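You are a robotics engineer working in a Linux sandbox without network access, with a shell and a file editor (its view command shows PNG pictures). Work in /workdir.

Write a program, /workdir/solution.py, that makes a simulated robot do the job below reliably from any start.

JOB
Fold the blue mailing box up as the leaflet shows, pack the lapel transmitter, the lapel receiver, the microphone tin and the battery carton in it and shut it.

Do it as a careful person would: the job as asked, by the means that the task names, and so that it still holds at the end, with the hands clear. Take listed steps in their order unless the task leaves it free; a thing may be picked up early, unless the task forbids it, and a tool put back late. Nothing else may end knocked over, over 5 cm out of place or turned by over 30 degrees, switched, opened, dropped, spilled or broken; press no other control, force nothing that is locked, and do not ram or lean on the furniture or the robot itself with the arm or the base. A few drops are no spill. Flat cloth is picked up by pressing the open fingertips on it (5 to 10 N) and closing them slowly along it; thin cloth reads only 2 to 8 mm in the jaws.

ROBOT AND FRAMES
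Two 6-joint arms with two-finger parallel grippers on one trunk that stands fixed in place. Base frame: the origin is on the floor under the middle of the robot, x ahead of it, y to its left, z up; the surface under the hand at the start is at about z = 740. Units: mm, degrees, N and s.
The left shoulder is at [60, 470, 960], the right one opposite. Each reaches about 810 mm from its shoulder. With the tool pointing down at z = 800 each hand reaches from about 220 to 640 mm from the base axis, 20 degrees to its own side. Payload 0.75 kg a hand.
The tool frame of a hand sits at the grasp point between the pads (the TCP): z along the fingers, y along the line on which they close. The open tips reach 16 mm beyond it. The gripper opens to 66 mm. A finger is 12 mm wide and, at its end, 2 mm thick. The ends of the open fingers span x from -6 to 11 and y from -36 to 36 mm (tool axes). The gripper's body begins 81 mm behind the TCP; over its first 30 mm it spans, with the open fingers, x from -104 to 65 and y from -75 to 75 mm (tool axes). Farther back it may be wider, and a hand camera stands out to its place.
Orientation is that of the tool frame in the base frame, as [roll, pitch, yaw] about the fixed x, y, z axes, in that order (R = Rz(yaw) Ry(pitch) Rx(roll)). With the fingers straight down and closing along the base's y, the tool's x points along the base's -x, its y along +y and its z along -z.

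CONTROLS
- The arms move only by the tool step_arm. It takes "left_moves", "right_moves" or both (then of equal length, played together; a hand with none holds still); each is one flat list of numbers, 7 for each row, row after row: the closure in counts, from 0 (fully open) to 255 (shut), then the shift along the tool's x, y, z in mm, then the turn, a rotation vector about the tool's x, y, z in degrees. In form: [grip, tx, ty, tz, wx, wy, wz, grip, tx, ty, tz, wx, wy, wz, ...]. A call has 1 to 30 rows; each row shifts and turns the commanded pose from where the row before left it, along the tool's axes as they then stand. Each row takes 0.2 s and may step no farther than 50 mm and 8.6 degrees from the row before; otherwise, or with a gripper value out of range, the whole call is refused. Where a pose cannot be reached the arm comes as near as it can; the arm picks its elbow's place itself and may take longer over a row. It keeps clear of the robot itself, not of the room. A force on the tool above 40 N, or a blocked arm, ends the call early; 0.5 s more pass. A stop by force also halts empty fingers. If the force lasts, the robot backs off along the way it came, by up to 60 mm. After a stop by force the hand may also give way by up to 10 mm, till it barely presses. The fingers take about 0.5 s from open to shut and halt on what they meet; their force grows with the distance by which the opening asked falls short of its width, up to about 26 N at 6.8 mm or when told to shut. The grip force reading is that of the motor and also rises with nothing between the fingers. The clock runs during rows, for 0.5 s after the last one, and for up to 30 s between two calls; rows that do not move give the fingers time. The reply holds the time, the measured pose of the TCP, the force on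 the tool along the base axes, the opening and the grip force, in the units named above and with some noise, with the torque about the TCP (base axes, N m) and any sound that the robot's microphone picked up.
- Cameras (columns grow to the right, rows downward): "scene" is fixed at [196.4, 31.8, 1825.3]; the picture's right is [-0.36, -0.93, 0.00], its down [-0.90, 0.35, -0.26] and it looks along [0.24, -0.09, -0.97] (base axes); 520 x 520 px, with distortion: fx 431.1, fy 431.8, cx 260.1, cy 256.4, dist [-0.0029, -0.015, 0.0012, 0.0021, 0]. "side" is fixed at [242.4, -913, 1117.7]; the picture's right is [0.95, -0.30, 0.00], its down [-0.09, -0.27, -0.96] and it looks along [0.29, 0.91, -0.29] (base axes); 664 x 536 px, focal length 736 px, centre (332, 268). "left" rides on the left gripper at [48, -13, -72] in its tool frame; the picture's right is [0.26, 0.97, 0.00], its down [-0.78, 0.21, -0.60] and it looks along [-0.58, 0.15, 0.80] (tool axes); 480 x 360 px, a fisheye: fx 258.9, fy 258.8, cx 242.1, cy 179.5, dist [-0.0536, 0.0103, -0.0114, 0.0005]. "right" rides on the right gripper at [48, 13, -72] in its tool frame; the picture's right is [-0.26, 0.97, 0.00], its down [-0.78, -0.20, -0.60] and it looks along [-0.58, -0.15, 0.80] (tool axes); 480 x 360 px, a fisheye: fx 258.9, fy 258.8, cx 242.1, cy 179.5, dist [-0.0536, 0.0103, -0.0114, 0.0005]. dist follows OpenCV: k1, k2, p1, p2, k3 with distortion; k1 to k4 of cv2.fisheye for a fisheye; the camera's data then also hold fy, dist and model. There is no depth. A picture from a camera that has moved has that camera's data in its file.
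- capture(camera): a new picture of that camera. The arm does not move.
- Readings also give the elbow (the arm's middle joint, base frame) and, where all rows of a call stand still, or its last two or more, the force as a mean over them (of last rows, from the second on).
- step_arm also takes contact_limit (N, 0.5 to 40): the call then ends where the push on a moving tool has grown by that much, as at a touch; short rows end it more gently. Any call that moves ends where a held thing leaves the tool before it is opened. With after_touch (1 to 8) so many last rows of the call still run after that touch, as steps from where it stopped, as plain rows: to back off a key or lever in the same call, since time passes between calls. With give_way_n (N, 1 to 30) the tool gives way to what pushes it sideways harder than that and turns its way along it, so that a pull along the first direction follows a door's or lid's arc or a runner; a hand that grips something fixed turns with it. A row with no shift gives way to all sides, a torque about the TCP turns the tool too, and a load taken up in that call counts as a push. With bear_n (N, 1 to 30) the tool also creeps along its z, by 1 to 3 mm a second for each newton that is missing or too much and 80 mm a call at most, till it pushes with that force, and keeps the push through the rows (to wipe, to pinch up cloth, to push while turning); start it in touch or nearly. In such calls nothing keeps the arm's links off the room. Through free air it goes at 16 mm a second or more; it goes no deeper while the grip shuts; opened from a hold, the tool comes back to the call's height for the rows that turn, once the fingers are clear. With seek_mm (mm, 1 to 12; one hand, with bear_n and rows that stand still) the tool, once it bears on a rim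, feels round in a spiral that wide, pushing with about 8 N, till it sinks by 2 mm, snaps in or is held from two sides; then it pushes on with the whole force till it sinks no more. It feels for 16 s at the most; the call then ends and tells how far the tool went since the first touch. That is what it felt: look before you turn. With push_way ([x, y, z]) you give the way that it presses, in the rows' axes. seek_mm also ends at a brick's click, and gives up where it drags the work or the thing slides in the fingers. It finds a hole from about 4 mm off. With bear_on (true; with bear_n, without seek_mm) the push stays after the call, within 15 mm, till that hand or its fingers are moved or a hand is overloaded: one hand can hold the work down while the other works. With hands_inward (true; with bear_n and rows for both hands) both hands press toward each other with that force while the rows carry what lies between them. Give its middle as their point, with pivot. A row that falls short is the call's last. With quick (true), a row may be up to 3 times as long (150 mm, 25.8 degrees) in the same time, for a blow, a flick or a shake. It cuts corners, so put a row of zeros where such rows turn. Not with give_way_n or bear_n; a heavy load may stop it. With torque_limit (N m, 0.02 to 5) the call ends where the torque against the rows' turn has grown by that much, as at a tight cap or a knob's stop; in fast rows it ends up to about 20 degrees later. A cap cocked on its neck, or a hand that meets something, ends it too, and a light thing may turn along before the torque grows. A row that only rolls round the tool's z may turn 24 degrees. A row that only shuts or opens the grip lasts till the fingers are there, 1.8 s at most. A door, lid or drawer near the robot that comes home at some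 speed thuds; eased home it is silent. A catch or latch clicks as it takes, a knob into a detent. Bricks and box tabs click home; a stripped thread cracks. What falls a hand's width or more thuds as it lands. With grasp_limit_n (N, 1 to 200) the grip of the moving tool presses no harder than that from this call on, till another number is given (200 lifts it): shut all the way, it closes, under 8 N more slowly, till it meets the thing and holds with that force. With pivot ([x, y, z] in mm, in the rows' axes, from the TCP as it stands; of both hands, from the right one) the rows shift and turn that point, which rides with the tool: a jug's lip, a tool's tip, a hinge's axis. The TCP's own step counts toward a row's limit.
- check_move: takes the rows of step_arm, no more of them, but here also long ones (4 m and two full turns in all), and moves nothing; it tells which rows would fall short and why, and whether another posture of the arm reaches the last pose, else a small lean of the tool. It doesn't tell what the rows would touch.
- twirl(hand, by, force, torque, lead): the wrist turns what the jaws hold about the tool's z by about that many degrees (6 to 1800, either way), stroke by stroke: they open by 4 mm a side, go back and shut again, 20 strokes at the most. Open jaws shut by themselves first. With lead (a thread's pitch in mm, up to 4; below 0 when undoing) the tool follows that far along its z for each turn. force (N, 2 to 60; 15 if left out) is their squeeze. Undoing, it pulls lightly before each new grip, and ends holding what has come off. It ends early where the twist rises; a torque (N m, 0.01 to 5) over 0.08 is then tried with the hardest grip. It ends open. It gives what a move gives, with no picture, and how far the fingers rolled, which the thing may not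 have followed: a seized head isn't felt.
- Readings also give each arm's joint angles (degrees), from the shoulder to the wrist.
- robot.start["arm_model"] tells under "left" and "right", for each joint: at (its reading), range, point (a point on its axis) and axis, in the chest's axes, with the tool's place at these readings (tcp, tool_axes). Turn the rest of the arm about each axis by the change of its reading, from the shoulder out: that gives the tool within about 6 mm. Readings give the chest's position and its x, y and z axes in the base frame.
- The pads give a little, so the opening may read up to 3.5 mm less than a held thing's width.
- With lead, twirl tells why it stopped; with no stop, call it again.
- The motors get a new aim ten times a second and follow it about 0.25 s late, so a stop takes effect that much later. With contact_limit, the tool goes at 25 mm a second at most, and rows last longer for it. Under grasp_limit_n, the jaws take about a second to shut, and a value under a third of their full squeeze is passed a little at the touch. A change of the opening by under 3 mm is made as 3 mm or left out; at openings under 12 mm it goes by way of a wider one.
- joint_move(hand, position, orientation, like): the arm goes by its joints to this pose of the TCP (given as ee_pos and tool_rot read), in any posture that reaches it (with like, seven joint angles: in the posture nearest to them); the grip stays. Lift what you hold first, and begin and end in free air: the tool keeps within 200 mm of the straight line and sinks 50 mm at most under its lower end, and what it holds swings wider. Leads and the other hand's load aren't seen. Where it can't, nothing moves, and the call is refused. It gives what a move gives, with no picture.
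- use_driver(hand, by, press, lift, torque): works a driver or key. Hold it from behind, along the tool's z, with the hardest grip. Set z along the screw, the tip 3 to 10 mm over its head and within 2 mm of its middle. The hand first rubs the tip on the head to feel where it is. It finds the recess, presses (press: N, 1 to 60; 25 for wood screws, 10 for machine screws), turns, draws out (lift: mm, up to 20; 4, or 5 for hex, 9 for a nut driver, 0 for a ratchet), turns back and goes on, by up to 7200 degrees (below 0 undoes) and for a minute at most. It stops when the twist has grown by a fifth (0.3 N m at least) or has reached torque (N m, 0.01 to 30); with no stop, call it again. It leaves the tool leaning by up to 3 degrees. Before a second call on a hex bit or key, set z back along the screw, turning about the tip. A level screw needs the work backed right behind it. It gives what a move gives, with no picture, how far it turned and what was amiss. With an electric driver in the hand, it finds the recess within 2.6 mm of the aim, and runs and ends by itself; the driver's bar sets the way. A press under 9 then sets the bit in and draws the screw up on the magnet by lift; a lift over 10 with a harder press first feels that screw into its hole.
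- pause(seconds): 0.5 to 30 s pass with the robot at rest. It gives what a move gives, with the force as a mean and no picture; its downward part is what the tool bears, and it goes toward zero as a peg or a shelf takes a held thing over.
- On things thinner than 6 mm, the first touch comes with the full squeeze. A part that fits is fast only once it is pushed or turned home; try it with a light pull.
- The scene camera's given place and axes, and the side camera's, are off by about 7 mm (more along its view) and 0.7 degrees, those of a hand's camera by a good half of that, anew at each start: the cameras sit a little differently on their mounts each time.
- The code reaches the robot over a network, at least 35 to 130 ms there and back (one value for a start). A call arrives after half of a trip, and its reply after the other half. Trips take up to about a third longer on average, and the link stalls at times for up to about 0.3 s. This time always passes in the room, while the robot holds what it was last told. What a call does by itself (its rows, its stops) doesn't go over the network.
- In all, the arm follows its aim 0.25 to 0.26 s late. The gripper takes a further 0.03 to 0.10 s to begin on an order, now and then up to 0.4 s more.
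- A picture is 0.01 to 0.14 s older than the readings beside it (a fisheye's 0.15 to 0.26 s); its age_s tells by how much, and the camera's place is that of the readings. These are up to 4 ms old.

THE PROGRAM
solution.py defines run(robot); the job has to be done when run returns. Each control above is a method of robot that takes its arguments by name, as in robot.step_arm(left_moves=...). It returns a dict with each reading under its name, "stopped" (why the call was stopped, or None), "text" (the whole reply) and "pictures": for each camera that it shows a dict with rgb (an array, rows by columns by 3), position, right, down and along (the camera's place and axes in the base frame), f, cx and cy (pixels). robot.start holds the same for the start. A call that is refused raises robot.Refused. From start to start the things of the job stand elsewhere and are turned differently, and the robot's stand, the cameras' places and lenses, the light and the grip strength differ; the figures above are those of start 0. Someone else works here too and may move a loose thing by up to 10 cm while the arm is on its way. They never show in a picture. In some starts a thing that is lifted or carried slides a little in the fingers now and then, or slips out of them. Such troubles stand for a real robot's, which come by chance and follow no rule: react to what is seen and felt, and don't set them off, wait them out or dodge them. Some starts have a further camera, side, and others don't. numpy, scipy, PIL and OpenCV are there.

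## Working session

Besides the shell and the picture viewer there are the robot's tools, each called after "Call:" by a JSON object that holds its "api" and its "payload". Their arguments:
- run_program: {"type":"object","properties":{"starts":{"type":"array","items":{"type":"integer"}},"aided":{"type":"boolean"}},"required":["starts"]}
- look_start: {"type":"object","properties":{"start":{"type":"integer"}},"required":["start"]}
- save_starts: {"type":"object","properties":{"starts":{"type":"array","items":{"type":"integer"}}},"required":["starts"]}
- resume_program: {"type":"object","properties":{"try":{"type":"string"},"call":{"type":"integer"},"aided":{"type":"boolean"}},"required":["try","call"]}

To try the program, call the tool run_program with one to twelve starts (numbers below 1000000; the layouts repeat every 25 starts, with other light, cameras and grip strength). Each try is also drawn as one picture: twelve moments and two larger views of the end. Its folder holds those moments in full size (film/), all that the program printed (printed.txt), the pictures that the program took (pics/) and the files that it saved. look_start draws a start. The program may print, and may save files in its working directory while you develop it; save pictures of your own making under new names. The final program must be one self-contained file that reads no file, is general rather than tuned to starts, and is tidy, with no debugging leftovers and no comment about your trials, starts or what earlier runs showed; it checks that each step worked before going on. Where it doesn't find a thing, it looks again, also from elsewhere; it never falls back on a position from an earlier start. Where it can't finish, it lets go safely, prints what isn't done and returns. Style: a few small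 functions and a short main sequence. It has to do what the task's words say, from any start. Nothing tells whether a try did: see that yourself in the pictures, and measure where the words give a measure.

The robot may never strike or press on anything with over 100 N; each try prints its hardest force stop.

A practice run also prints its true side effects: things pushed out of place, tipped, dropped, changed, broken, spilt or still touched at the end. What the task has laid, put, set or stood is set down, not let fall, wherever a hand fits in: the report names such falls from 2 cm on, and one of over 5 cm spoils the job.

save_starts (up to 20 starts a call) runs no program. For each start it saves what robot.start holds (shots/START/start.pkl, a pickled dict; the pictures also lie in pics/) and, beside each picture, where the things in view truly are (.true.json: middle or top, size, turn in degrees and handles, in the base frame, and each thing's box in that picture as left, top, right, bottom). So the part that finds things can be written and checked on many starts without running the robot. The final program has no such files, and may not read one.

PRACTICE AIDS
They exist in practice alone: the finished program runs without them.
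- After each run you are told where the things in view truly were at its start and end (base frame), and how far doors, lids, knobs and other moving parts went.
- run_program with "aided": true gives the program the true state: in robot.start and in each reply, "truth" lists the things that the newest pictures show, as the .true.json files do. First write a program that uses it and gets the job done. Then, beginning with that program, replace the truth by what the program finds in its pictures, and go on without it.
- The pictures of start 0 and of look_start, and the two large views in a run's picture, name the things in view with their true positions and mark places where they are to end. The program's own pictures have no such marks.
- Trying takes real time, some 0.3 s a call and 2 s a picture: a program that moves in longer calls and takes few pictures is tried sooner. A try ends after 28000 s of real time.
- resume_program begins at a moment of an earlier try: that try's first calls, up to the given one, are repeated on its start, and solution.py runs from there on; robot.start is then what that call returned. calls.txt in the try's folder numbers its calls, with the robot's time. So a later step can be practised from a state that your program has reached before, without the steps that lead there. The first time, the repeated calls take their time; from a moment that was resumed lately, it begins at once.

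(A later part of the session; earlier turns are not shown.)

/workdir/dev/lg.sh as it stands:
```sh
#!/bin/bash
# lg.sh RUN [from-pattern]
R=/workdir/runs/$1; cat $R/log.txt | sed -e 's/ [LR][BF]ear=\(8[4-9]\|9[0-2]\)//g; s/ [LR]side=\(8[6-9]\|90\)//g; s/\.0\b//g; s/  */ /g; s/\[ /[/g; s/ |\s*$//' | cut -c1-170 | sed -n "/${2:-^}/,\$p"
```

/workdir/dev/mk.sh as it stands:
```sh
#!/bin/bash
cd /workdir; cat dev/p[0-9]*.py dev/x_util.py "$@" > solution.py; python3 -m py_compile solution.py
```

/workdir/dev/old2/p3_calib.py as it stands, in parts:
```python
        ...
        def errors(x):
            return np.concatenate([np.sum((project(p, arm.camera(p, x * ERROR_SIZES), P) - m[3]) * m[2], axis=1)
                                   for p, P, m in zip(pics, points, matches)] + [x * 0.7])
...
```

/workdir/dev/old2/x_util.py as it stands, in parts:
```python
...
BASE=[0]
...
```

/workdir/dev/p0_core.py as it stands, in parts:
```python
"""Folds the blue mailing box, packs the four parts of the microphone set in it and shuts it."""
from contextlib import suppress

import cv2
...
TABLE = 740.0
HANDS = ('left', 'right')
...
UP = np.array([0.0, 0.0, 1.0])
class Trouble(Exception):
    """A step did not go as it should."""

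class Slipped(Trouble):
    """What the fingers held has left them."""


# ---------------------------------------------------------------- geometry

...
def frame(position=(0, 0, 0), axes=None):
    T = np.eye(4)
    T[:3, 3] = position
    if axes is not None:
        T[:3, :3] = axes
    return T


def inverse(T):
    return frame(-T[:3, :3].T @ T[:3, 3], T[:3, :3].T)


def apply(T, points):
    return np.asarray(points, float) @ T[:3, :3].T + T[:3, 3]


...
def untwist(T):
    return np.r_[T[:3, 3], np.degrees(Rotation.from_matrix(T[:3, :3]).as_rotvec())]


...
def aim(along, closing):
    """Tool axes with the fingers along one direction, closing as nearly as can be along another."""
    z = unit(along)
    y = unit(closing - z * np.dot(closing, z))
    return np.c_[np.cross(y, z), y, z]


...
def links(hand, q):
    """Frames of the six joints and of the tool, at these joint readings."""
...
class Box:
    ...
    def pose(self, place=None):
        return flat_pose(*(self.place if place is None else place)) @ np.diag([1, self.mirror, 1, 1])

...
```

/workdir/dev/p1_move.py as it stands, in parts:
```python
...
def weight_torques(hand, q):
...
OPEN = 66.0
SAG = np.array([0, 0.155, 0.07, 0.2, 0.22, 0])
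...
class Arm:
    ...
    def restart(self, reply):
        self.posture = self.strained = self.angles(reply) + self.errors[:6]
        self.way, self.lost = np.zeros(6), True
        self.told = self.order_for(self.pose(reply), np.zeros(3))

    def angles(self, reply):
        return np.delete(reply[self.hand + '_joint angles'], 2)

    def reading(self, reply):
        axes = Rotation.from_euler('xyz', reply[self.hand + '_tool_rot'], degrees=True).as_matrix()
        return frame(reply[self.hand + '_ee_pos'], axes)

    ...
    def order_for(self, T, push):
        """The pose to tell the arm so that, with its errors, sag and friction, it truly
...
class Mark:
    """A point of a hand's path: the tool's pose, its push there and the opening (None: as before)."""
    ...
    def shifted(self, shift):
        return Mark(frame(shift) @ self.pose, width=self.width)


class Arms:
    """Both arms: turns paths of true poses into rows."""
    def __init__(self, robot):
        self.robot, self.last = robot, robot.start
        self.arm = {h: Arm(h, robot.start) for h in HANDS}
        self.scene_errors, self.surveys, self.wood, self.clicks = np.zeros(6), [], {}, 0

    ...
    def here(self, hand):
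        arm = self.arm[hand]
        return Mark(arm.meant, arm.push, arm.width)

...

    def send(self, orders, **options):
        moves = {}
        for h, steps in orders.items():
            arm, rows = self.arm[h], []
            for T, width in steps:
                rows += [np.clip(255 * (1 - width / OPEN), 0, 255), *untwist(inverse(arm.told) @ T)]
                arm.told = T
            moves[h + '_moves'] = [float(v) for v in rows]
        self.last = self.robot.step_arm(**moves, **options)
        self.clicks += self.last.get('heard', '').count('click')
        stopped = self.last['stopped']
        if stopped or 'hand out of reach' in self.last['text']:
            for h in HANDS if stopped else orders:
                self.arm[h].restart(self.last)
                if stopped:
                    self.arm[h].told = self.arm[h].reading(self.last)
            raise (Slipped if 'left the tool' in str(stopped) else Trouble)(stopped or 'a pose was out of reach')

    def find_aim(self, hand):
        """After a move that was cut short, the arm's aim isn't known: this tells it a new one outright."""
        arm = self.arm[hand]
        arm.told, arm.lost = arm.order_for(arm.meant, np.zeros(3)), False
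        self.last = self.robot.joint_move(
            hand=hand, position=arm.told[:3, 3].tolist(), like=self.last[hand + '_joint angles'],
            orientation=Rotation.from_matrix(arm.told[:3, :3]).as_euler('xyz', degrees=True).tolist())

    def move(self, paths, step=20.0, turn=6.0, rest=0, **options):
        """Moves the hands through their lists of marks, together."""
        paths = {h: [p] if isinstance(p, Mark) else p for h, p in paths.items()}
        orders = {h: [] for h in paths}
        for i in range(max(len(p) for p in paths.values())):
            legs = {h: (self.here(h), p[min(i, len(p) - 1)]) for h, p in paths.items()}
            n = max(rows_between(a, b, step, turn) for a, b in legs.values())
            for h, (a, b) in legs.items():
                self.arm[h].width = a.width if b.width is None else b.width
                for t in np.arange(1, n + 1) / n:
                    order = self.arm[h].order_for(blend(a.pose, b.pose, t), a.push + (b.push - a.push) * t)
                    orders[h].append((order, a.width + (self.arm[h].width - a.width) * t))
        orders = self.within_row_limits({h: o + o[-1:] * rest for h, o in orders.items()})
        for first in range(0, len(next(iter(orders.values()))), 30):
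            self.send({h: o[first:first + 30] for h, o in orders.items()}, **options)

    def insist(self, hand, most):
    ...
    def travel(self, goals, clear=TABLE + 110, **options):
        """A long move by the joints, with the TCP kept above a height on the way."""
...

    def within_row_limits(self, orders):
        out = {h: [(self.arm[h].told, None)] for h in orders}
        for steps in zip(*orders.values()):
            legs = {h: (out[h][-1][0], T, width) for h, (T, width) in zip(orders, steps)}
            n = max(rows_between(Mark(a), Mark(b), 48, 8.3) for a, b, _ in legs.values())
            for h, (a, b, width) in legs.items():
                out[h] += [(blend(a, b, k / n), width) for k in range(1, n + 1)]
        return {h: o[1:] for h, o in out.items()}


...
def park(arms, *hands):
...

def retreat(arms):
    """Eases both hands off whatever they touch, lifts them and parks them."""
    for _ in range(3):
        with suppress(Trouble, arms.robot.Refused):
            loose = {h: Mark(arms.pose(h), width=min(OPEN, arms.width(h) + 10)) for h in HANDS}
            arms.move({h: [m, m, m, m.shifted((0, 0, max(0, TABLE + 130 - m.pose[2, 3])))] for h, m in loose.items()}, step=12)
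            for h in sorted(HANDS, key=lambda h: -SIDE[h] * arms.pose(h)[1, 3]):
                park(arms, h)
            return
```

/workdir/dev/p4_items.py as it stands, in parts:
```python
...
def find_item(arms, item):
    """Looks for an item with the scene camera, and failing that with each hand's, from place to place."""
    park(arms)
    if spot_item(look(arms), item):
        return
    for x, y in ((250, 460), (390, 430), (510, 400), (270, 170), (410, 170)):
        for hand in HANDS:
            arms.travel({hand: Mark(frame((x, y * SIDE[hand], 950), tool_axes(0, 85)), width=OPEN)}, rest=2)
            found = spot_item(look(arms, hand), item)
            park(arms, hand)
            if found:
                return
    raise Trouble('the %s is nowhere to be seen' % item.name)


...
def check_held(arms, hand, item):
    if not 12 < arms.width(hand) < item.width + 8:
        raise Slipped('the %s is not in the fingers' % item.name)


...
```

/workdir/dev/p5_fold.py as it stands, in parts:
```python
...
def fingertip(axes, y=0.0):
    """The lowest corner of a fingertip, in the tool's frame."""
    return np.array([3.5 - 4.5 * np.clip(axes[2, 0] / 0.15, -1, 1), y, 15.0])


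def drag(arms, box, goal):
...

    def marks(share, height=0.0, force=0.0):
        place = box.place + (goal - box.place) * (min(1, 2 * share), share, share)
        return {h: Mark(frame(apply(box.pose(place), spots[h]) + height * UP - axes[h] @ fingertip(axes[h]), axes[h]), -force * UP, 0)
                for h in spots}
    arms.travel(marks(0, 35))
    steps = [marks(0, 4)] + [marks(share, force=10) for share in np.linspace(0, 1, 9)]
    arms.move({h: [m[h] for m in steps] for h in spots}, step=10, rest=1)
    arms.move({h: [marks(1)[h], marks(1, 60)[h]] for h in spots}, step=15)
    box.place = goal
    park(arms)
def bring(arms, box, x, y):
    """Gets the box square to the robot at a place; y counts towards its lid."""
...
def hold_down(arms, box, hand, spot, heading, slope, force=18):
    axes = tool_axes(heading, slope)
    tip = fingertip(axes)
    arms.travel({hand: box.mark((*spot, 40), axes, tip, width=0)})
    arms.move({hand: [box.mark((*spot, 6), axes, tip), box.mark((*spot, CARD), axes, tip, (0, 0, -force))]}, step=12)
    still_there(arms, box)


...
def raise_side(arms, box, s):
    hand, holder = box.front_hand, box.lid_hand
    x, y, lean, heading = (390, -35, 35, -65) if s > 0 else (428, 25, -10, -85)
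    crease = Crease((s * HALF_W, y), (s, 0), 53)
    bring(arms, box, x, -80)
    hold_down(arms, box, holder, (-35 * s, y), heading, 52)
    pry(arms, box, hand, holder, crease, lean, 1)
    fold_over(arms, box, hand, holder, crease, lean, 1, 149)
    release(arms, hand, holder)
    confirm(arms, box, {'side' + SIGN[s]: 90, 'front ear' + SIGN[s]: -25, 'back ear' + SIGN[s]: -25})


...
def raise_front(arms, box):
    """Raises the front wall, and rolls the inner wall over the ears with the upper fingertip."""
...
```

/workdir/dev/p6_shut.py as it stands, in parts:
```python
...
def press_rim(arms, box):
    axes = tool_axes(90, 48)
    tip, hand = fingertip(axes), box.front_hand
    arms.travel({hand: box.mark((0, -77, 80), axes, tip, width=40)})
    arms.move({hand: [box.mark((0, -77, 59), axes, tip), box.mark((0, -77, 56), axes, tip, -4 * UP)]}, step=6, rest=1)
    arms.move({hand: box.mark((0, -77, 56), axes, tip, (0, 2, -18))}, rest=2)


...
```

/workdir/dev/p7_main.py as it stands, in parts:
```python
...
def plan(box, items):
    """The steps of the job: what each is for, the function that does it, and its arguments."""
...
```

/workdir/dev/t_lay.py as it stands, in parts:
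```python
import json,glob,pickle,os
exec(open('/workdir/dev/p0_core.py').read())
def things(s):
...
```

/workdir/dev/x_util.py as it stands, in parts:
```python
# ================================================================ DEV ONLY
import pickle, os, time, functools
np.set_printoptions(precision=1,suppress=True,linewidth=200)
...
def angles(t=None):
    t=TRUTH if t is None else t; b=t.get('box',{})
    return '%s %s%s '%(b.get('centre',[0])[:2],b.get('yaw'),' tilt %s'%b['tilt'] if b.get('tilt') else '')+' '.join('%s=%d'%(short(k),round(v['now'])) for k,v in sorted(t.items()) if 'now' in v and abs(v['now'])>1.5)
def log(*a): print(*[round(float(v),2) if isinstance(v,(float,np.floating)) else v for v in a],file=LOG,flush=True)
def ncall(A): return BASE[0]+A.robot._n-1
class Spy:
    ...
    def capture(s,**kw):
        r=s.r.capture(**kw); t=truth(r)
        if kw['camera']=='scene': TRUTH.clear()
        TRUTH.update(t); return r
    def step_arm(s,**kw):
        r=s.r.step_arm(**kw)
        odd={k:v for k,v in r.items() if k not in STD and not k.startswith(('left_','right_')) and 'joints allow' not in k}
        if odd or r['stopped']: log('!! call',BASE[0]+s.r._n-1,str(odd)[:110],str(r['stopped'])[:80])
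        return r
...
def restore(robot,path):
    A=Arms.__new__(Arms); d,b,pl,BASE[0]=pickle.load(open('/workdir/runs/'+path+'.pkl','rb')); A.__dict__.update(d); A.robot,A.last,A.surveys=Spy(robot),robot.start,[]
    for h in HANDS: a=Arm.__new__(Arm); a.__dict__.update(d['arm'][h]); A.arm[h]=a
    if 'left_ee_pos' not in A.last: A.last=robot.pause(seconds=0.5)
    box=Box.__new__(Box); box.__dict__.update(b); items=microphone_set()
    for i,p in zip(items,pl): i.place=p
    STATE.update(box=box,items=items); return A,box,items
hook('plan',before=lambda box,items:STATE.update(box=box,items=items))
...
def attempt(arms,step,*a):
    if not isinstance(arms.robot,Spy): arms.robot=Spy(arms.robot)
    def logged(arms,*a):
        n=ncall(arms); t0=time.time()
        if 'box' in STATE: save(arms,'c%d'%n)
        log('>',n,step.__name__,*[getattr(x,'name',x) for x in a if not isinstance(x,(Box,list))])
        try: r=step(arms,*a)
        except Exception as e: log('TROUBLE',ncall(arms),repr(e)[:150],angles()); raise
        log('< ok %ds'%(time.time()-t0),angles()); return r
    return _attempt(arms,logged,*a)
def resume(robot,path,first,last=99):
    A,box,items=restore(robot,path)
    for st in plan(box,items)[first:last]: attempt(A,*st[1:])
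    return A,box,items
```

```bash
cd /workdir; python3 - <<'EOF'
import re
def sub(path, a, b, n=1):
    s=open(path).read(); assert s.count(a)>=1, (path,a[:50]); open(path,'w').write(s.replace(a,b) if n==0 else s.replace(a,b,n))
sub('dev/p0_core.py','''class Slipped(Trouble):
    """What the fingers held has left them."""


''','')
sub('dev/p0_core.py','from contextlib import suppress\n','import re\nfrom contextlib import suppress\n')
sub('dev/p4_items.py','raise Slipped(','raise Trouble(')
s=open('dev/p1_move.py').read()
a=s.index('    def send(self'); b=s.index('    def find_aim')
s=s[:a]+'''    def send(self, orders, **options):
        """Plays one call's worth of orders. Gives the reason if it was stopped."""
        moves = {}
        for h, steps in orders.items():
            arm, rows = self.arm[h], []
            for T, width in steps:
                rows += [np.clip(255 * (1 - width / OPEN), 0, 255), *untwist(inverse(arm.told) @ T)]
                arm.told = T
            moves[h + '_moves'] = [float(v) for v in rows]
        self.last = self.robot.step_arm(**moves, **options)
        self.clicks += self.last.get('heard', '').count('click')
        if self.last['stopped']:
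            for arm in self.arm.values():
                arm.told, arm.lost = arm.reading(self.last), True
        return self.last['stopped'] or ('a pose was out of reach' if 'hand out of reach' in self.last['text'] else None)

    def play(self, orders, **options):
        """Plays lists of orders. The robot stops, and both arms go slack, whenever anything leaves
        the fingers, be it only a panel that brushed them: then they take up their orders again."""
        everyone = {h: [(arm.told, arm.width)] for h, arm in self.arm.items()}
        orders = self.within_row_limits(orders, 48)
        while any(orders.values()):
            stop = self.send({h: o[:30] for h, o in orders.items()}, **options)
            if not stop:
                orders = {h: o[30:] for h, o in orders.items()}
            elif 'left the tool' in stop:
                row = int((re.findall(r'row (\\d+)', stop) or [30])[0])
                left = {h: o[row:] or o[-1:] for h, o in orders.items()}
                orders = self.within_row_limits({h: left.get(h, everyone[h] * max(map(len, left.values()))) for h in HANDS}, 12)
            else:
                for h in HANDS if self.last['stopped'] else orders:
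                    self.arm[h].restart(self.last)
                raise Trouble(stop)

'''+s[b:]
s=s.replace('''        orders = self.within_row_limits({h: o + o[-1:] * rest for h, o in orders.items()})
        for first in range(0, len(next(iter(orders.values()))), 30):
            self.send({h: o[first:first + 30] for h, o in orders.items()}, **options)
''','''        self.play({h: o + o[-1:] * rest for h, o in orders.items()}, **options)
''')
s=s.replace('def within_row_limits(self, orders):','def within_row_limits(self, orders, step):').replace('Mark(b), 48, 8.3)','Mark(b), step, 8.3)')
s=s.replace('''        self.told = self.order_for(self.pose(reply), np.zeros(3))
''','''        order = self.order_for(self.pose(reply), np.zeros(3))
        self.told = self.reading(reply) if reply.get('stopped') else order
''')
s=s.replace("self.scene_errors, self.surveys, self.wood, self.clicks = np.zeros(6), [], {}, 0","self.scene_errors, self.surveys, self.wood = np.zeros(6), [], {}\n        self.clicks, self.holder = 0, None")
a=s.index('def retreat')
s=s[:a]+'''def retreat(arms):
    """Eases the hands off whatever they touch and parks them, last the one that holds the box down."""
    for hand in sorted(HANDS, key=lambda h: h == arms.holder):
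        for _ in range(3):
            with suppress(Trouble, arms.robot.Refused):
                loose = Mark(arms.pose(hand), width=min(OPEN, arms.width(hand) + 16 * (arms.width(hand) > 1.5)))
                arms.move({hand: [loose] * 3 + [loose.shifted(max(0, TABLE + 130 - loose.pose[2, 3]) * UP)]}, step=10, grasp_limit_n=200)
                park(arms, hand)
                break
'''
open('dev/p1_move.py','w').write(s)
sub('dev/p5_fold.py','''    def marks(share, height=0.0, force=0.0):
        place = box.place + (goal - box.place) * (min(1, 2 * share), share, share)
        return {h: Mark(frame(apply(box.pose(place), spots[h]) + height * UP - axes[h] @ fingertip(axes[h]), axes[h]), -force * UP, 0)
                for h in spots}
    arms.travel(marks(0, 35))
    steps = [marks(0, 4)] + [marks(share, force=10) for share in np.linspace(0, 1, 9)]
    arms.move({h: [m[h] for m in steps] for h in spots}, step=10, rest=1)
    arms.move({h: [marks(1)[h], marks(1, 60)[h]] for h in spots}, step=15)
''','''    def point(h, share):
        return apply(box.pose(box.place + (goal - box.place) * (min(1, 2 * share), share, share)), spots[h])

    def mark(h, share, height=0.0, force=0.0):
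        onward = point(h, share) - point(h, max(0, share - 0.1))
        push = force * (0.55 * onward / max(0.4, np.linalg.norm(onward)) - UP)
        return Mark(frame(point(h, share) + height * UP - axes[h] @ fingertip(axes[h]), axes[h]), push, 0)
    arms.travel({h: mark(h, 0, 35) for h in HANDS})
    arms.move({h: [mark(h, 0, 4)] + [mark(h, share, force=8) for share in np.linspace(0, 1, 9)] for h in HANDS}, step=10, rest=1)
    arms.move({h: [mark(h, 1), mark(h, 1, 60)] for h in HANDS}, step=15)
''')
sub('dev/p5_fold.py','''    tip = fingertip(axes)
    arms.travel({hand: box.mark((*spot, 40)''','''    tip, arms.holder = fingertip(axes), hand
    arms.travel({hand: box.mark((*spot, 40)''')
sub('dev/p5_fold.py','''    hand, holder = box.front_hand, box.lid_hand
    held = arms.here(holder)

    def pinch(width, y, z, push=(0, 0, 0), rest=1):
        with suppress(Slipped):
            arms.move({hand: box.mark((0, y, z), aim(-UP, np.array([0, 1, 0])), (3.5, 0, 15), push, width), holder: held}, step=4, rest=rest)
''','''    hand = box.front_hand

    def pinch(width, y, z, push=(0, 0, 0), rest=1):
        arms.move({hand: box.mark((0, y, z), aim(-UP, np.array([0, 1, 0])), (3.5, 0, 15), push, width)}, step=4, rest=rest)
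''')
sub('dev/p6_shut.py','''    tip, hand = fingertip(axes), box.front_hand
''','''    tip, hand = fingertip(axes), box.front_hand
    arms.holder = hand
''')
sub('dev/x_util.py','''        odd={k:v''','''        fn=[f.name for f in traceback.extract_stack()[:-1] if f.name not in('send','play','move','travel','g','logged','attempt','run','<module>','resume')][-3:]
        print(json.dumps([BASE[0]+s.r._n-1,fn,[h+'_moves' in kw for h in HANDS]]+[[np.round(r[h+'_contact_force'],1).tolist(),np.round(STATE['A'].arm[h].push,1).tolist() if 'A' in STATE else 0,r[h+'_joint angles'],r[h+'_width'],np.round((STATE['A'].arm[h].pose(r)-STATE['A'].arm[h].meant)[:3,3],1).tolist() if 'A' in STATE else 0] for h in HANDS]),file=FLOG,flush=True)
        odd={k:v''')
sub('dev/x_util.py','import pickle, os, time, functools','import pickle, os, time, functools, json, traceback\nFLOG=open("forces.txt","a")')
sub('dev/x_util.py','''    if not isinstance(arms.robot,Spy)''','''    STATE['A']=arms
    if not isinstance(arms.robot,Spy)''')
sub('dev/x_util.py','STATE.update(box=box,items=items); return A','STATE.update(box=box,items=items,A=A); A.__dict__.setdefault("holder",None); return A')
EOF
grep -n "Slipped" dev/p*.py
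cat > dev/e2.py <<'EOF'
VERBOSE[0]=2
def run(robot):
    resume(robot,'064_start13/c245',10)
EOF
dev/mk.sh dev/e2.py
```

```text
(no output)
```

Call:
{"api": "resume_program", "payload": {"try": "064_start13", "call": 245, "aided": true}}

```text
start 13: the program crashed; ended at 912 s after 152 calls; force stops 3, the hardest at 40 N; side effects: none; picture: runs/065_start13/film.png
truly, at the start (base frame, mm): blue mailing box middle [452.0, 107.0, 741.0], turned 154.0 degrees; lapel transmitter middle [563.0, -224.0, 750.0], turned 60.0 degrees; blue mailing box inside top [451.0, 105.0, 743.0], turned 154.0 degrees; lapel receiver middle [399.0, -309.0, 750.0], turned 68.0 degrees; microphone tin middle [367.0, 455.0, 749.0], turned -19.0 degrees; battery carton middle [581.0, 460.0, 748.0], turned 91.0 degrees; blue mailing box lid middle [360.0, -84.0, 741.0], turned to 0.0 degrees (shut 90.0, open 0.0); blue mailing box back wall middle [405.0, 9.0, 741.0], turned to -0.0 degrees (shut 90.0, open 0.0); blue mailing box right lid wing middle [253.0, -36.0, 741.0], turned to 0.0 degrees (shut 90.0, open 0.0); blue mailing box right back ear middle [290.0, 65.0, 741.0], turned to 0.0 degrees (shut 90.0, open 0.0); blue mailing box lid flap middle [317.0, -172.0, 741.0], turned to 0.0 degrees (shut 90.0, open 0.0); blue mailing box left lid wing middle [464.0, -137.0, 741.0], turned to 0.0 degrees (shut 90.0, open 0.0); blue mailing box left back ear middle [520.0, -46.0, 741.0], turned to 0.0 degrees (shut 90.0, open 0.0); blue mailing box right front ear middle [383.0, 259.0, 741.0], turned to -0.0 degrees (shut 90.0, open 0.0); blue mailing box right side middle [336.0, 162.0, 741.0], turned to 0.0 degrees (shut 90.0, open 0.0); blue mailing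 box front wall middle [499.0, 204.0, 741.0], turned to -0.0 degrees (shut 90.0, open 0.0)
truly, at the end (base frame, mm): blue mailing box middle [418.0, 84.0, 741.0], turned 178.0 degrees; lapel transmitter middle [522.0, -439.0, 750.0], turned 94.0 degrees; blue mailing box inside top [418.0, 82.0, 743.0], turned 178.0 degrees; lapel receiver middle [382.0, -438.0, 750.0], turned 95.0 degrees; microphone tin middle [367.0, 455.0, 749.0], turned -19.0 degrees; battery carton middle [518.0, 476.0, 748.0], turned 90.0 degrees; blue mailing box lid flap middle [408.0, -226.0, 742.0], turned to 0.2 degrees (shut 90.0, open 0.0); blue mailing box wall top middle [422.0, 210.0, 776.0], turned to 32.5 degrees (shut 90.0, open 0.0); blue mailing box inner wall middle [421.0, 191.0, 795.0], turned to 72.3 degrees (shut 90.0, open 0.0); blue mailing box right front ear middle [347.0, 167.0, 769.0], turned to 85.3 degrees (shut 90.0, open 0.0); blue mailing box front wall middle [421.0, 187.0, 757.0], turned to 35.6 degrees (shut 90.0, open 0.0); blue mailing box right lid wing middle [294.0, -127.0, 742.0], turned to 0.2 degrees (shut 90.0, open 0.0); blue mailing box right side middle [315.0, 87.0, 768.0], turned to 87.4 degrees (shut 90.0, open 0.0); blue mailing box lid middle [411.0, -127.0, 742.0], turned to -0.0 degrees (shut 90.0, open 0.0); blue mailing box left front ear middle [494.0, 163.0, 769.0], turned to 83.3 degrees (shut 90.0, open 0.0)
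truly, parts that move: blue mailing box lid turns from 90 (shut) to 0 (open) degrees: 0 at the start, -0.2 to 0.2 on the way, -0 at the end; blue mailing box back wall turns from 90 (shut) to 0 (open) degrees: -0 at the start, -0.2 to 0.4 on the way, 0 at the end; blue mailing box right lid wing turns from 90 (shut) to 0 (open) degrees: 0 at the start, 0 to 0.3 on the way, 0.2 at the end; blue mailing box right back ear turns from 90 (shut) to 0 (open) degrees: 0 at the start, -27.3 to 154.2 on the way, 87.3 at the end; blue mailing box lid flap turns from 90 (shut) to 0 (open) degrees: 0 at the start, 0 to 0.4 on the way, 0.2 at the end; blue mailing box left lid wing turns from 90 (shut) to 0 (open) degrees: 0 at the start, 0 to 0.3 on the way, 0.2 at the end; blue mailing box left back ear turns from 90 (shut) to 0 (open) degrees: 0 at the start, -28.2 to 148.3 on the way, 83.8 at the end; blue mailing box right front ear turns from 90 (shut) to 0 (open) degrees: -0 at the start, -27.3 to 149.7 on the way, 85.3 at the end
Traceback (most recent call last):
  File "solution.py", line 1375, in attempt
    return step(arms, *arguments)
  File "solution.py", line 1489, in logged
    try: r=step(arms,*a)
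           ~~~~^^^^^^^^^
  File "solution.py", line 1258, in roll_front
    raise_front(arms, box)
    ~~~~~~~~~~~^^^^^^^^^^^
  File "solution.py", line 1226, in raise_front
    arms.move({hand: [rolled(b) for b in (*range(0, 160, 15), 160)]}, step=5, rest=1)
    ~~~~~~~~~^^^^^^^^^^^^^^^^^^^^^^^^^^^^^^^^^^^^^^^^^^^^^^^^^^^^^^^^^^^^^^^^^^^^^^^^
  File "solution.py", line 444, in move
    self.play({h: o + o[-1:] * rest for h, o in orders.items()}, **options)
    ~~~~~~~~~^^^^^^^^^^^^^^^^^^^^^^^^^^^^^^^^^^^^^^^^^^^^^^^^^^^^^^^^^^^^^^
  File "solution.py", line 422, in play
    raise Trouble(stop)
<run_path>.Trouble: stopped in row 20 (left hand): the force on the tool passed its limit at 40 N (the readings are from after the stop); the commanded pose is now the measured one

During handling of the above exception, another exception occurred:

Traceback (most recent call last):
  File "solution.py", line 1499, in run
    resume(robot,'064_start13/c245',10)
    ~~~~~~^^^^^^^^^^^^^^^^^^^^^^^^^^^^^
  File "solution.py", line 1495, in resume
    for st in plan(box,items)[first:last]: attempt(A,*st[1:])
                                           ~~~~~~~^^^^^^^^^^^
  File "solution.py", line 1492, in attempt
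    return _attempt(arms,logged,*a)
  File "solution.py", line 1379, in attempt
    raise Trouble(trouble)
<run_path>.Trouble: stopped in row 20 (left hand): the force on the tool passed its limit at 40 N (the readings are from after the stop); the commanded pose is now the measured one
```

```bash
cd /workdir; cat > dev/fl.py <<'EOF'
import sys,json,numpy as np
np.set_printoptions(precision=0,suppress=True,linewidth=200)
run=sys.argv[1]; lo=int(sys.argv[2]); hi=int(sys.argv[3]); thr=float(sys.argv[4]) if len(sys.argv)>4 else 0
f=lambda v:'['+' '.join('%d'%round(x) for x in np.ravel(v))+']'
for l in open('/workdir/runs/%s/forces.txt'%run):
    c,fn,mv,L,R=json.loads(l)
    if not lo<=c<=hi: continue
    s=''
    for n,m,a in zip('LR',mv,(L,R)):
        F=np.linalg.norm(a[0])
        if F>=thr and (m or np.any(a[1])): s+=' %s%s F%s p%s e%s w%d'%(n,'*' if m else ' ',f(a[0]),f(a[1]),f(a[4]),a[3])+(' q'+f(np.delete(a[2],2)) if F>22 else '')
    if s: print(c,fn[-1],s)
EOF
dev/lg.sh 065_start13 | head -24; python3 dev/fl.py 065_start13 245 290
```

```text
> 245 roll_front
 fit scene [423.9 31.1 -1.3] err [2.9 -0.9 -0.5] side+=87 side-=85 | [421, 32] 179
 drag [423.9 31.1 -1.3] -> [410. 80. 0.]
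 fit scene [413.8 75.3 0.5] err [2.8 -0.7 -0.5] side+=87 side-=85 | [411, 76] -179 LFear=83 Rside=84
 fit scene [413.9 75.7 0.6] err [2.9 -0.3 -0.5] side+=87 side-=85 | [411, 76] -179 LFear=83 Lside=85 Rside=84
 fit scene [415.5 76.2 0. ] err [3.5 0.2 -0.7] side+=88 side-=84 | [412, 76] -179 Fw=6 LFear=83 Lside=85 Rside=84
 fit scene [415. 76.1 0.2] err [3. -0.9 -0.5] side+=86 side-=85 front=36 | [412, 77] -179 Fw=34 LFear=83 Lside=84 Rside=84
!! call 268 {'stopped in row 30 (left hand)': 'the held thing left the tool; the commanded pose is now the measured one'} stopped in row 30 (left hand): the held thing le
!! call 272 {'stopped in row 3 (left hand)': 'the held thing left the tool; the commanded pose is now the measured one'} stopped in row 3 (left hand): the held thing left
!! call 274 {'stopped in row 4 (left hand)': 'the held thing left the tool; the commanded pose is now the measured one'} stopped in row 4 (left hand): the held thing left
!! call 279 {'stopped in row 3 (left hand)': 'the held thing left the tool; the commanded pose is now the measured one'} stopped in row 3 (left hand): the held thing left
 fit scene [417.4 74.2 -0.8] err [4.4 -0.8 -0.8] side+=92 side-=87 front=81 rim=90 inner=90 | [413, 75] -180 Fw=49 inw=72 wtop=32
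 covered front 1
TROUBLE 306 Trouble('the front has not stayed folded') [413, 75] -180 Fw=49 inw=72 wtop=32
> 310 roll_front
 fit scene [417.7 74.1 -0.8] err [4.7 -0.9 -0.8] side+=92 side-=86 front=42 | [413, 75] -180 Fw=49 inw=72 wtop=32
 drag [417.7 74.1 -0.8] -> [410. 80. 0.]
 fit scene [415.3 78.2 0. ] err [5.3 -0.8 -1.1] side+=92 side-=86 front=42 | [410, 79] -179 Fw=49 inw=71 wtop=32
 fit scene [415.5 78.8 -0. ] err [4.5 -0.2 -1.1] side+=92 side-=86 front=41 | [411, 79] -179 Fw=49 inw=71
 fit scene [415.9 81.3 0.1] err [4.9 -0.7 -0.9] side+=90 side-=85 front=40 | [411, 82] -179 Fw=39 inw=71 LFear=83 wtop=32
 fit scene [415.6 82.3 0.2] err [3.6 -0.7 -0.9] side+=88 side-=85 front=43 | [412, 83] -179 Fw=50 inw=71 LFear=83 Lside=84 wtop=32
 fit scene [415.5 83. 0.3] err [3.5 -0. -0.8] side+=86 side-=85 front=41 | [412, 83] -179 Fw=39 inw=71 LFear=83 Lside=83 Rside=85 wtop=32
 fit scene [415. 83.2 0.3] err [4. -0.8 -0.8] side+=86 side-=85 front=42 | [411, 84] -179 Fw=39 inw=72 LFear=83 Lside=83 Rside=84 wtop=32
 fit scene [414.7 82.6 0.3] err [3.7 -0.4 -0.8] side+=85 side-=85 front=42 | [411, 83] -179 Fw=50 inw=72 LFear=83 Lside=83 Rside=84 wtop=32
247 drag  L* F[2 -1 3] p[0 0 0] e[1 -1 -1] w0 R* F[1 0 4] p[0 0 0] e[-3 2 3] w0
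248 drag  L* F[5 -9 6] p[0 4 -8] e[-2 -2 -1] w0 R* F[-5 -9 9] p[0 4 -8] e[0 -2 1] w0
249 drag  L* F[0 0 -5] p[0 0 0] e[-1 -1 0] w0 R* F[0 0 -4] p[0 0 0] e[0 -2 2] w0
250 park  L* F[5 -1 2] p[0 0 0] e[-2 0 -2] w0 R* F[6 0 1] p[0 0 0] e[-3 -1 0] w0
252 hold_down  R* F[-1 -2 4] p[0 0 0] e[-6 -1 2] w0
253 hold_down  R* F[0 -3 26] p[0 0 -18] e[-5 1 1] w0 q[49 49 81 50 23 -63]
255 pry  L* F[2 0 2] p[0 0 0] e[-4 -1 0] w65 R  F[0 -2 26] p[0 0 -18] e[-5 1 1] w0 q[49 49 81 50 22 -64]
256 pry  L* F[0 3 13] p[0 0 -5] e[-4 2 -1] w65 R  F[0 -1 23] p[0 0 -18] e[-5 1 1] w0 q[49 49 81 50 22 -64]
257 pry  L* F[-10 15 12] p[0 -14 -5] e[-2 -1 -1] w66 R* F[-7 -13 21] p[0 8 -18] e[-5 1 1] w0 q[49 49 81 50 22 -63]
258 pry  L* F[1 8 -3] p[0 -14 -5] e[-1 -3 -3] w66 R  F[-6 -14 21] p[0 8 -18] e[-4 1 1] w0 q[49 49 81 49 23 -63]
259 pry  L* F[2 -1 3] p[0 0 0] e[-1 0 -1] w65 R* F[-2 -2 21] p[0 0 -18] e[-4 1 1] w0
261 fold_over  L* F[-6 9 0] p[0 -4 1] e[1 2 1] w66 R* F[-3 -8 22] p[0 3 -18] e[-4 1 1] w0 q[49 49 80 48 23 -62]
262 fold_over  L* F[-6 8 0] p[0 -4 1] e[1 -2 1] w63 R* F[-2 -8 22] p[0 3 -18] e[-4 1 1] w0 q[49 49 80 48 23 -62]
263 fold_over  L* F[1 -1 4] p[0 0 0] e[-2 0 0] w66 R* F[2 4 22] p[0 0 -18] e[-4 1 1] w0 q[49 49 81 49 22 -63]
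264 let_go  L* F[-1 -1 -6] p[0 0 0] e[-2 0 0] w66 R  F[2 3 23] p[0 0 -18] e[-4 1 1] w0 q[49 49 81 49 22 -63]
266 raise_front  L* F[-6 4 3] p[0 0 0] e[-3 -1 -1] w0 R  F[2 4 22] p[0 0 -18] e[-4 1 1] w0 q[49 49 81 49 22 -63]
267 raise_front  L* F[-7 5 2] p[0 -2 0] e[0 0 0] w49 R  F[1 4 22] p[0 0 -18] e[-4 1 1] w0 q[49 49 81 49 22 -63]
268 raise_front  L* F[2 -2 1] p[0 1 -2] e[1 -3 2] w27 R  F[-2 -1 1] p[0 0 -18] e[-4 2 2] w0
269 raise_front  L* F[-2 0 -2] p[0 1 -2] e[0 -2 1] w25 R* F[-2 0 18] p[0 0 -18] e[-4 2 1] w0
270 pinch  L* F[-5 4 -2] p[0 0 0] e[0 -3 6] w35 R  F[-3 -1 19] p[0 0 -18] e[-4 2 1] w0
271 pinch  L* F[-1 2 6] p[0 0 -2] e[1 -3 11] w35 R  F[-2 0 17] p[0 0 -18] e[-4 2 1] w0
272 pinch  L* F[3 -3 1] p[0 0 0] e[2 -2 8] w20 R  F[-3 -3 3] p[0 0 -18] e[-4 1 2] w0
273 pinch  L* F[8 -10 0] p[0 0 0] e[3 -3 8] w20 R* F[-6 -3 18] p[0 0 -18] e[-3 1 1] w0
274 pinch  L* F[2 -1 1] p[0 0 0] e[3 -4 8] w13 R  F[-2 -4 2] p[0 0 -18] e[-3 1 2] w0
275 pinch  L* F[6 -6 -7] p[0 0 0] e[3 -4 8] w13 R* F[-2 0 16] p[0 0 -18] e[-4 1 1] w0
276 pinch  L* F[5 -5 -4] p[0 0 0] e[2 -4 9] w17 R  F[-3 -1 15] p[0 0 -18] e[-4 1 1] w0
277 pinch  L* F[5 -5 -1] p[0 0 0] e[2 -4 9] w11 R  F[-2 -2 15] p[0 0 -18] e[-4 1 1] w0
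278 pinch  L* F[0 -2 -6] p[0 0 0] e[3 -4 9] w16 R  F[-1 -1 15] p[0 0 -18] e[-4 1 1] w0
279 pinch  L* F[2 -3 1] p[0 0 0] e[2 -2 10] w8 R  F[-2 -3 2] p[0 0 -18] e[-4 1 2] w0
280 pinch  L* F[3 -6 -6] p[0 0 0] e[2 -2 10] w8 R* F[0 2 17] p[0 0 -18] e[-4 2 1] w0
281 pinch  L* F[0 -2 -6] p[0 0 0] e[2 -3 10] w10 R  F[-1 1 18] p[0 0 -18] e[-4 2 1] w0
282 pinch  L* F[2 -1 0] p[0 0 0] e[3 -2 10] w8 R  F[1 2 18] p[0 0 -18] e[-4 2 1] w0
283 pinch  L* F[-2 0 -5] p[0 0 0] e[3 -3 10] w13 R  F[0 2 17] p[0 0 -18] e[-4 2 1] w0
284 pinch  L* F[4 -4 1] p[0 0 0] e[2 -2 10] w8 R  F[0 2 16] p[0 0 -18] e[-4 2 1] w0
285 pinch  L* F[0 -2 -4] p[0 0 0] e[3 -3 11] w13 R  F[0 2 16] p[0 0 -18] e[-4 2 1] w0
286 pinch  L* F[0 -2 0] p[0 0 0] e[3 -2 11] w8 R  F[-1 1 17] p[0 0 -18] e[-4 2 1] w0
287 pinch  L* F[0 -2 -4] p[0 0 0] e[3 -4 11] w12 R  F[-1 2 17] p[0 0 -18] e[-4 2 1] w0
288 pinch  L* F[0 -2 0] p[0 0 0] e[4 -2 11] w8 R  F[-1 1 18] p[0 0 -18] e[-4 1 1] w0
289 pinch  L* F[-1 -1 -4] p[0 0 0] e[4 -3 11] w12 R  F[0 2 16] p[0 0 -18] e[-4 2 1] w0
290 pinch  L* F[0 -2 0] p[0 0 0] e[4 -2 11] w8 R  F[0 1 16] p[0 0 -18] e[-4 1 1] w0
```

```bash
cd /workdir; python3 dev/fl.py 065_start13 296 311; sed -n '297,311p' runs/065_start13/calls.txt | tr '\n' ';'; echo; python3 dev/fl.py 065_start13 325 400 28
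```

```text
296 seat_tabs  L* F[8 -7 -2] p[0 0 0] e[5 1 10] w50 R  F[0 1 16] p[0 0 -18] e[-3 1 1] w0
297 seat_tabs  L* F[4 -2 22] p[0 0 -23] e[3 0 -1] w50 R  F[-1 2 16] p[0 0 -18] e[-3 1 1] w0
298 seat_tabs  L* F[0 0 -5] p[0 0 0] e[4 -1 8] w50 R  F[-1 2 17] p[0 0 -18] e[-3 1 1] w0
299 park  L* F[6 -2 1] p[0 0 0] e[1 0 1] w50 R  F[-1 1 16] p[0 0 -18] e[-3 1 1] w0
301 park  L* F[2 2 3] p[0 0 0] e[-1 3 0] w50 R  F[0 1 16] p[0 0 -18] e[-3 1 1] w0
302 let_go  R* F[1 1 -4] p[0 0 0] e[4 1 17] w0
303 park  R* F[5 1 1] p[0 0 0] e[0 1 1] w0
305 park  R* F[-1 -2 2] p[0 0 0] e[-2 -2 0] w0
307 retreat  L* F[5 -2 2] p[0 0 0] e[-2 0 -1] w66
308 park  L* F[-5 2 -2] p[0 0 0] e[-2 1 -1] w66
309 retreat  R* F[4 0 2] p[0 0 0] e[-1 -1 -1] w0
310 park  R* F[-5 0 -3] p[0 0 0] e[-2 1 -1] w0
297 682.7 s step_arm;298 684.6 s step_arm;299 688.8 s step_arm;300 689.5 s joint_move;301 690.3 s step_arm;302 692.6 s step_arm;303 696.8 s step_arm;304 697.6 s joint_move;305 698.3 s step_arm;306 698.4 s capture;307 700.0 s step_arm;308 702.6 s step_arm;309 703.9 s step_arm;310 706.5 s step_arm;311 706.5 s capture;
359 hold_down  R* F[-4 -6 28] p[0 0 -18] e[-4 0 1] w0 q[50 50 79 47 23 -60]
```

```bash
cd /workdir; python3 - <<'EOF'
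def sub(path, a, b):
    s=open(path).read(); assert s.count(a)==1, (path,a[:50],s.count(a)); open(path,'w').write(s.replace(a,b))
sub('dev/p1_move.py','''        self.posture = self.strained = self.angles(reply) + self.errors[:6]
        self.way, self.lost = np.zeros(6), True
        order = self.order_for(self.pose(reply), np.zeros(3))
        self.told = self.reading(reply) if reply.get('stopped') else order
''','''        self.posture = self.strained = self.angles(reply) + self.errors[:6]
        self.meant, self.push, self.way = self.pose(reply), np.zeros(3), np.zeros(6)
        self.go_slack(reply)

    def go_slack(self, reply):
        """After a stop, the robot aims the arm so that it stays where it is."""
        q = self.angles(reply)
        self.told, self.lost = links(self.hand, q - SAG * weight_torques(self.hand, q))[-1], True
''')
sub('dev/p1_move.py','''                arm.told, arm.lost = arm.reading(self.last), True
''','''                arm.go_slack(self.last)
''')
sub('dev/x_util.py','''    for st in plan(box,items)[first:last]: attempt(A,*st[1:])
''','''    try:
        for st in plan(box,items)[first:last]: attempt(A,*st[1:])
    except Trouble as e: log('GAVE UP',e)
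''')
EOF
cat > dev/e2.py <<'EOF'
VERBOSE[0]=2
def run(robot):
    resume(robot,'064_start13/c245',10)
EOF
dev/mk.sh dev/e2.py
```

```text
(no output)
```

Call:
{"api": "resume_program", "payload": {"try": "064_start13", "call": 245, "aided": true}}

```text
start 13: the program ran to its end; ended at 978 s after 196 calls; force stops 0; side effects: none; picture: runs/066_start13/film.png
truly, at the start (base frame, mm): blue mailing box middle [452.0, 107.0, 741.0], turned 154.0 degrees; lapel transmitter middle [563.0, -224.0, 750.0], turned 60.0 degrees; blue mailing box inside top [451.0, 105.0, 743.0], turned 154.0 degrees; lapel receiver middle [399.0, -309.0, 750.0], turned 68.0 degrees; microphone tin middle [367.0, 455.0, 749.0], turned -19.0 degrees; battery carton middle [581.0, 460.0, 748.0], turned 91.0 degrees; blue mailing box lid middle [360.0, -84.0, 741.0], turned to 0.0 degrees (shut 90.0, open 0.0); blue mailing box back wall middle [405.0, 9.0, 741.0], turned to -0.0 degrees (shut 90.0, open 0.0); blue mailing box right lid wing middle [253.0, -36.0, 741.0], turned to 0.0 degrees (shut 90.0, open 0.0); blue mailing box right back ear middle [290.0, 65.0, 741.0], turned to 0.0 degrees (shut 90.0, open 0.0); blue mailing box lid flap middle [317.0, -172.0, 741.0], turned to 0.0 degrees (shut 90.0, open 0.0); blue mailing box left lid wing middle [464.0, -137.0, 741.0], turned to 0.0 degrees (shut 90.0, open 0.0); blue mailing box left back ear middle [520.0, -46.0, 741.0], turned to 0.0 degrees (shut 90.0, open 0.0); blue mailing box right front ear middle [383.0, 259.0, 741.0], turned to -0.0 degrees (shut 90.0, open 0.0); blue mailing box right side middle [336.0, 162.0, 741.0], turned to 0.0 degrees (shut 90.0, open 0.0); blue mailing box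 front wall middle [499.0, 204.0, 741.0], turned to -0.0 degrees (shut 90.0, open 0.0)
truly, at the end (base frame, mm): blue mailing box middle [412.0, 82.0, 741.0], turned 178.0 degrees; lapel transmitter middle [522.0, -439.0, 750.0], turned 94.0 degrees; blue mailing box inside top [412.0, 80.0, 743.0], turned 178.0 degrees; lapel receiver middle [382.0, -438.0, 750.0], turned 95.0 degrees; microphone tin middle [367.0, 455.0, 749.0], turned -19.0 degrees; battery carton middle [518.0, 476.0, 748.0], turned 90.0 degrees; blue mailing box lid flap middle [402.0, -227.0, 747.0], turned to 0.4 degrees (shut 90.0, open 0.0); blue mailing box inner wall middle [417.0, 211.0, 787.0], turned to 67.7 degrees (shut 90.0, open 0.0); blue mailing box wall top middle [417.0, 217.0, 760.0], turned to 23.2 degrees (shut 90.0, open 0.0); blue mailing box right front ear middle [340.0, 165.0, 771.0], turned to 84.9 degrees (shut 90.0, open 0.0); blue mailing box front wall middle [416.0, 189.0, 749.0], turned to 17.4 degrees (shut 90.0, open 0.0); blue mailing box right lid wing middle [288.0, -128.0, 746.0], turned to 0.2 degrees (shut 90.0, open 0.0); blue mailing box lid middle [405.0, -129.0, 745.0], turned to -2.1 degrees (shut 90.0, open 0.0); blue mailing box right side middle [308.0, 86.0, 768.0], turned to 83.1 degrees (shut 90.0, open 0.0); blue mailing box left front ear middle [490.0, 161.0, 771.0], turned to 83.3 degrees (shut 90.0, open 0.0)
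truly, parts that move: blue mailing box lid turns from 90 (shut) to 0 (open) degrees: 0 at the start, -2.1 to 0 on the way, -2.1 at the end; blue mailing box back wall turns from 90 (shut) to 0 (open) degrees: -0 at the start, -0 to 24.3 on the way, 3 at the end; blue mailing box right lid wing turns from 90 (shut) to 0 (open) degrees: 0 at the start, 0 to 0.3 on the way, 0.2 at the end; blue mailing box right back ear turns from 90 (shut) to 0 (open) degrees: 0 at the start, 0 to 87.6 on the way, 86.8 at the end; blue mailing box lid flap turns from 90 (shut) to 0 (open) degrees: 0 at the start, 0 to 0.6 on the way, 0.4 at the end; blue mailing box left lid wing turns from 90 (shut) to 0 (open) degrees: 0 at the start, 0 to 0.3 on the way, 0.3 at the end; blue mailing box left back ear turns from 90 (shut) to 0 (open) degrees: 0 at the start, 0 to 84.1 on the way, 83.3 at the end; blue mailing box right front ear turns from 90 (shut) to 0 (open) degrees: -0 at the start, -0 to 89.6 on the way, 84.9 at the end
```

```bash
cd /workdir; dev/lg.sh 066_start13 | head -14; python3 dev/fl.py 066_start13 266 300 | cut -c1-62
```

```text
> 245 roll_front
 fit scene [423.9 31.2 -1.3] err [2.9 -0.8 -0.5] side+=87 side-=85 | [421, 32] 179
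 drag [423.9 31.2 -1.3] -> [410. 80. 0.]
 fit scene [414.1 73.9 0.6] err [3.1 -0.1 -0.5] side+=87 side-=85 | [411, 74] -179 LFear=83 Rside=84
 fit scene [414.3 74.5 0.6] err [3.3 -0.5 -0.5] side+=87 side-=85 | [411, 75] -179 LFear=83 Lside=85 Rside=84
 fit scene [415.6 75.5 0.3] err [3.6 -0.5 -0.8] side+=88 side-=85 | [412, 76] -179 Fw=6 LFear=83 Lside=85 Rside=84
 fit scene [415.1 75.5 0.5] err [3.1 -0.5 -0.6] side+=86 side-=85 front=37 | [412, 76] -179 Fw=35 LFear=83 Lside=84 Rside=84
 fit scene [412.7 86.8 3.3] err [4.7 -2.2 -0.7] side+=92 side-=87 front=85 rim=90 inner=90 | [408, 89] -176 Fw=48 inw=75 lid=-2 wtop=28
 covered front 1
TROUBLE 298 Trouble('the front has not stayed folded') [408, 89] -176 Fw=48 inw=75 lid=-2 wtop=28
> 302 roll_front
 fit scene [413.2 86.3 3.3] err [5.2 -2.7 -0.7] side+=92 side-=89 front=42 | [408, 89] -176 Fw=48 inw=75 lid=-2 wtop=28
 drag [413.2 86.3 3.3] -> [410. 80. 0.]
 fit scene [412.4 79.2 0.6] err [5.4 -1.8 -0.8] side+=92 side-=85 front=41 | [407, 81] -179 Fw=48 inw=75 wtop=28
266 raise_front  L* F[-6 4 3] p[0 0 0] e[-3 -1 0] w0 R  F[-2 0
267 raise_front  L* F[-7 6 2] p[0 -2 0] e[0 0 1] w49 R  F[-2 -
268 raise_front  L* F[-3 5 13] p[0 1 -2] e[3 -2 8] w26 R  F[-2
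269 pinch  L* F[-7 4 3] p[0 0 0] e[1 -1 3] w35 R  F[-2 -1 23] 
270 pinch  L* F[-4 2 4] p[0 0 -2] e[-2 -1 -1] w36 R  F[-2 0 22
271 pinch  L* F[9 -11 -10] p[0 0 0] e[-2 -4 -4] w24 R  F[-2 0 
272 pinch  L* F[10 -14 -10] p[0 0 0] e[-4 -7 -4] w23 R  F[-1 1
273 pinch  L* F[8 -13 -11] p[0 0 0] e[-4 -5 -3] w28 R  F[-1 1 
274 pinch  L* F[8 -13 -6] p[0 0 0] e[-4 -6 -4] w22 R  F[-2 2 2
275 pinch  L* F[2 -8 -10] p[0 0 0] e[-5 -4 -3] w27 R  F[-2 1 2
276 pinch  L* F[3 -8 -5] p[0 0 0] e[-5 -5 -3] w22 R  F[-1 2 21
277 pinch  L* F[3 -6 -9] p[0 0 0] e[-5 -4 -3] w27 R  F[-1 1 22
278 pinch  L* F[4 -8 -5] p[0 0 0] e[-5 -4 -3] w22 R  F[-1 1 20
279 pinch  L* F[3 -6 -9] p[0 0 0] e[-5 -3 -2] w26 R  F[-1 1 21
280 pinch  L* F[4 -9 -4] p[0 0 0] e[-5 -4 -3] w22 R  F[0 2 21]
281 pinch  L* F[1 -5 -9] p[0 0 0] e[-5 -3 -3] w26 R  F[2 5 20]
282 pinch  L* F[1 -4 -3] p[0 0 0] e[-5 -3 -2] w22 R  F[2 4 20]
283 pinch  L* F[-1 -5 -8] p[0 0 0] e[-5 -3 -2] w26 R  F[0 3 22
284 pinch  L* F[4 -8 -2] p[0 0 0] e[-5 -3 -2] w22 R  F[2 6 20]
285 pinch  L* F[-2 -3 -8] p[0 0 0] e[-5 -3 -2] w26 R  F[1 3 20
286 pinch  L* F[0 -4 -3] p[0 0 0] e[-5 -3 -2] w21 R  F[0 4 22]
287 pinch  L* F[-1 -3 -8] p[0 0 0] e[-5 -2 -2] w26 R  F[1 4 22
288 pinch  L* F[4 -8 -2] p[0 0 0] e[-5 -3 -2] w21 R  F[2 5 20]
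289 pinch  L* F[0 -2 -8] p[0 0 0] e[-5 -2 -2] w26 R  F[0 3 22]
290 pinch  L* F[2 -6 -9] p[0 0 0] e[-5 -4 -3] w30 R  F[0 4 21]
291 let_go  L* F[9 -13 -28] p[0 0 0] e[-9 -4 -28] w31 q[42 36 
292 seat_tabs  L* F[4 -2 -3] p[0 0 0] e[1 3 0] w48 R  F[1 2 21
293 seat_tabs  L* F[2 0 33] p[0 0 -23] e[1 0 0] w49 q[42 35 87
294 seat_tabs  L* F[-1 0 -6] p[0 0 0] e[0 0 -1] w51 R  F[0 3 2
295 park  L* F[6 -3 1] p[0 0 0] e[-2 -2 -1] w51 R  F[-1 3 22] 
296 let_go  R* F[0 0 -5] p[0 0 0] e[2 -1 3] w0
297 park  R* F[6 1 0] p[0 0 0] e[-4 0 2] w0
299 retreat  L* F[2 2 2] p[0 0 0] e[-4 -2 -1] w66
300 park  L* F[-2 -2 -2] p[0 0 0] e[-3 -1 -2] w66
```

```bash
cd /workdir; cat >> dev/x_util.py <<'EOF'
WATCH={}
_move=Arms.move
def _wmove(s,paths,*a,**k):
    _move(s,paths,*a,**k)
    fn=[f.name for f in traceback.extract_stack()[:-1]][-1]
    if fn in WATCH:
        for c in WATCH[fn]: s.robot.capture(camera=c)
        log('#',ncall(s),fn,'w',[s.width(h) for h in paths],angles())
Arms.move=_wmove
EOF
cat > dev/e2.py <<'EOF'
VERBOSE[0]=0
def run(robot):
    A,box,items=restore(robot,'064_start13/c245')
    bring(A,box,410,-80)
    hold_down(A,box,box.lid_hand,(0,45),-75,52)
    WATCH['raise_front']=WATCH['pinch']=('right','side','scene')
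    n=[0]
    def stop(*a,**k):
        n[0]+=1
    raise_front(A,box)
    hand=box.front_hand
    def pinch(width, y, z, push=(0, 0, 0), rest=1):
        A.move({hand: box.mark((0, y, z), aim(-UP, np.array([0, 1, 0])), (3.5, 0, 15), push, width)}, step=4, rest=rest)
    pinch(36, -67, 11, rest=0)
    pinch(36, -67, 4, -2 * UP)
    pinch(20, -73, 5)
    pinch(14, -77, 5)
EOF
dev/mk.sh dev/e2.py
```

```text
(no output)
```

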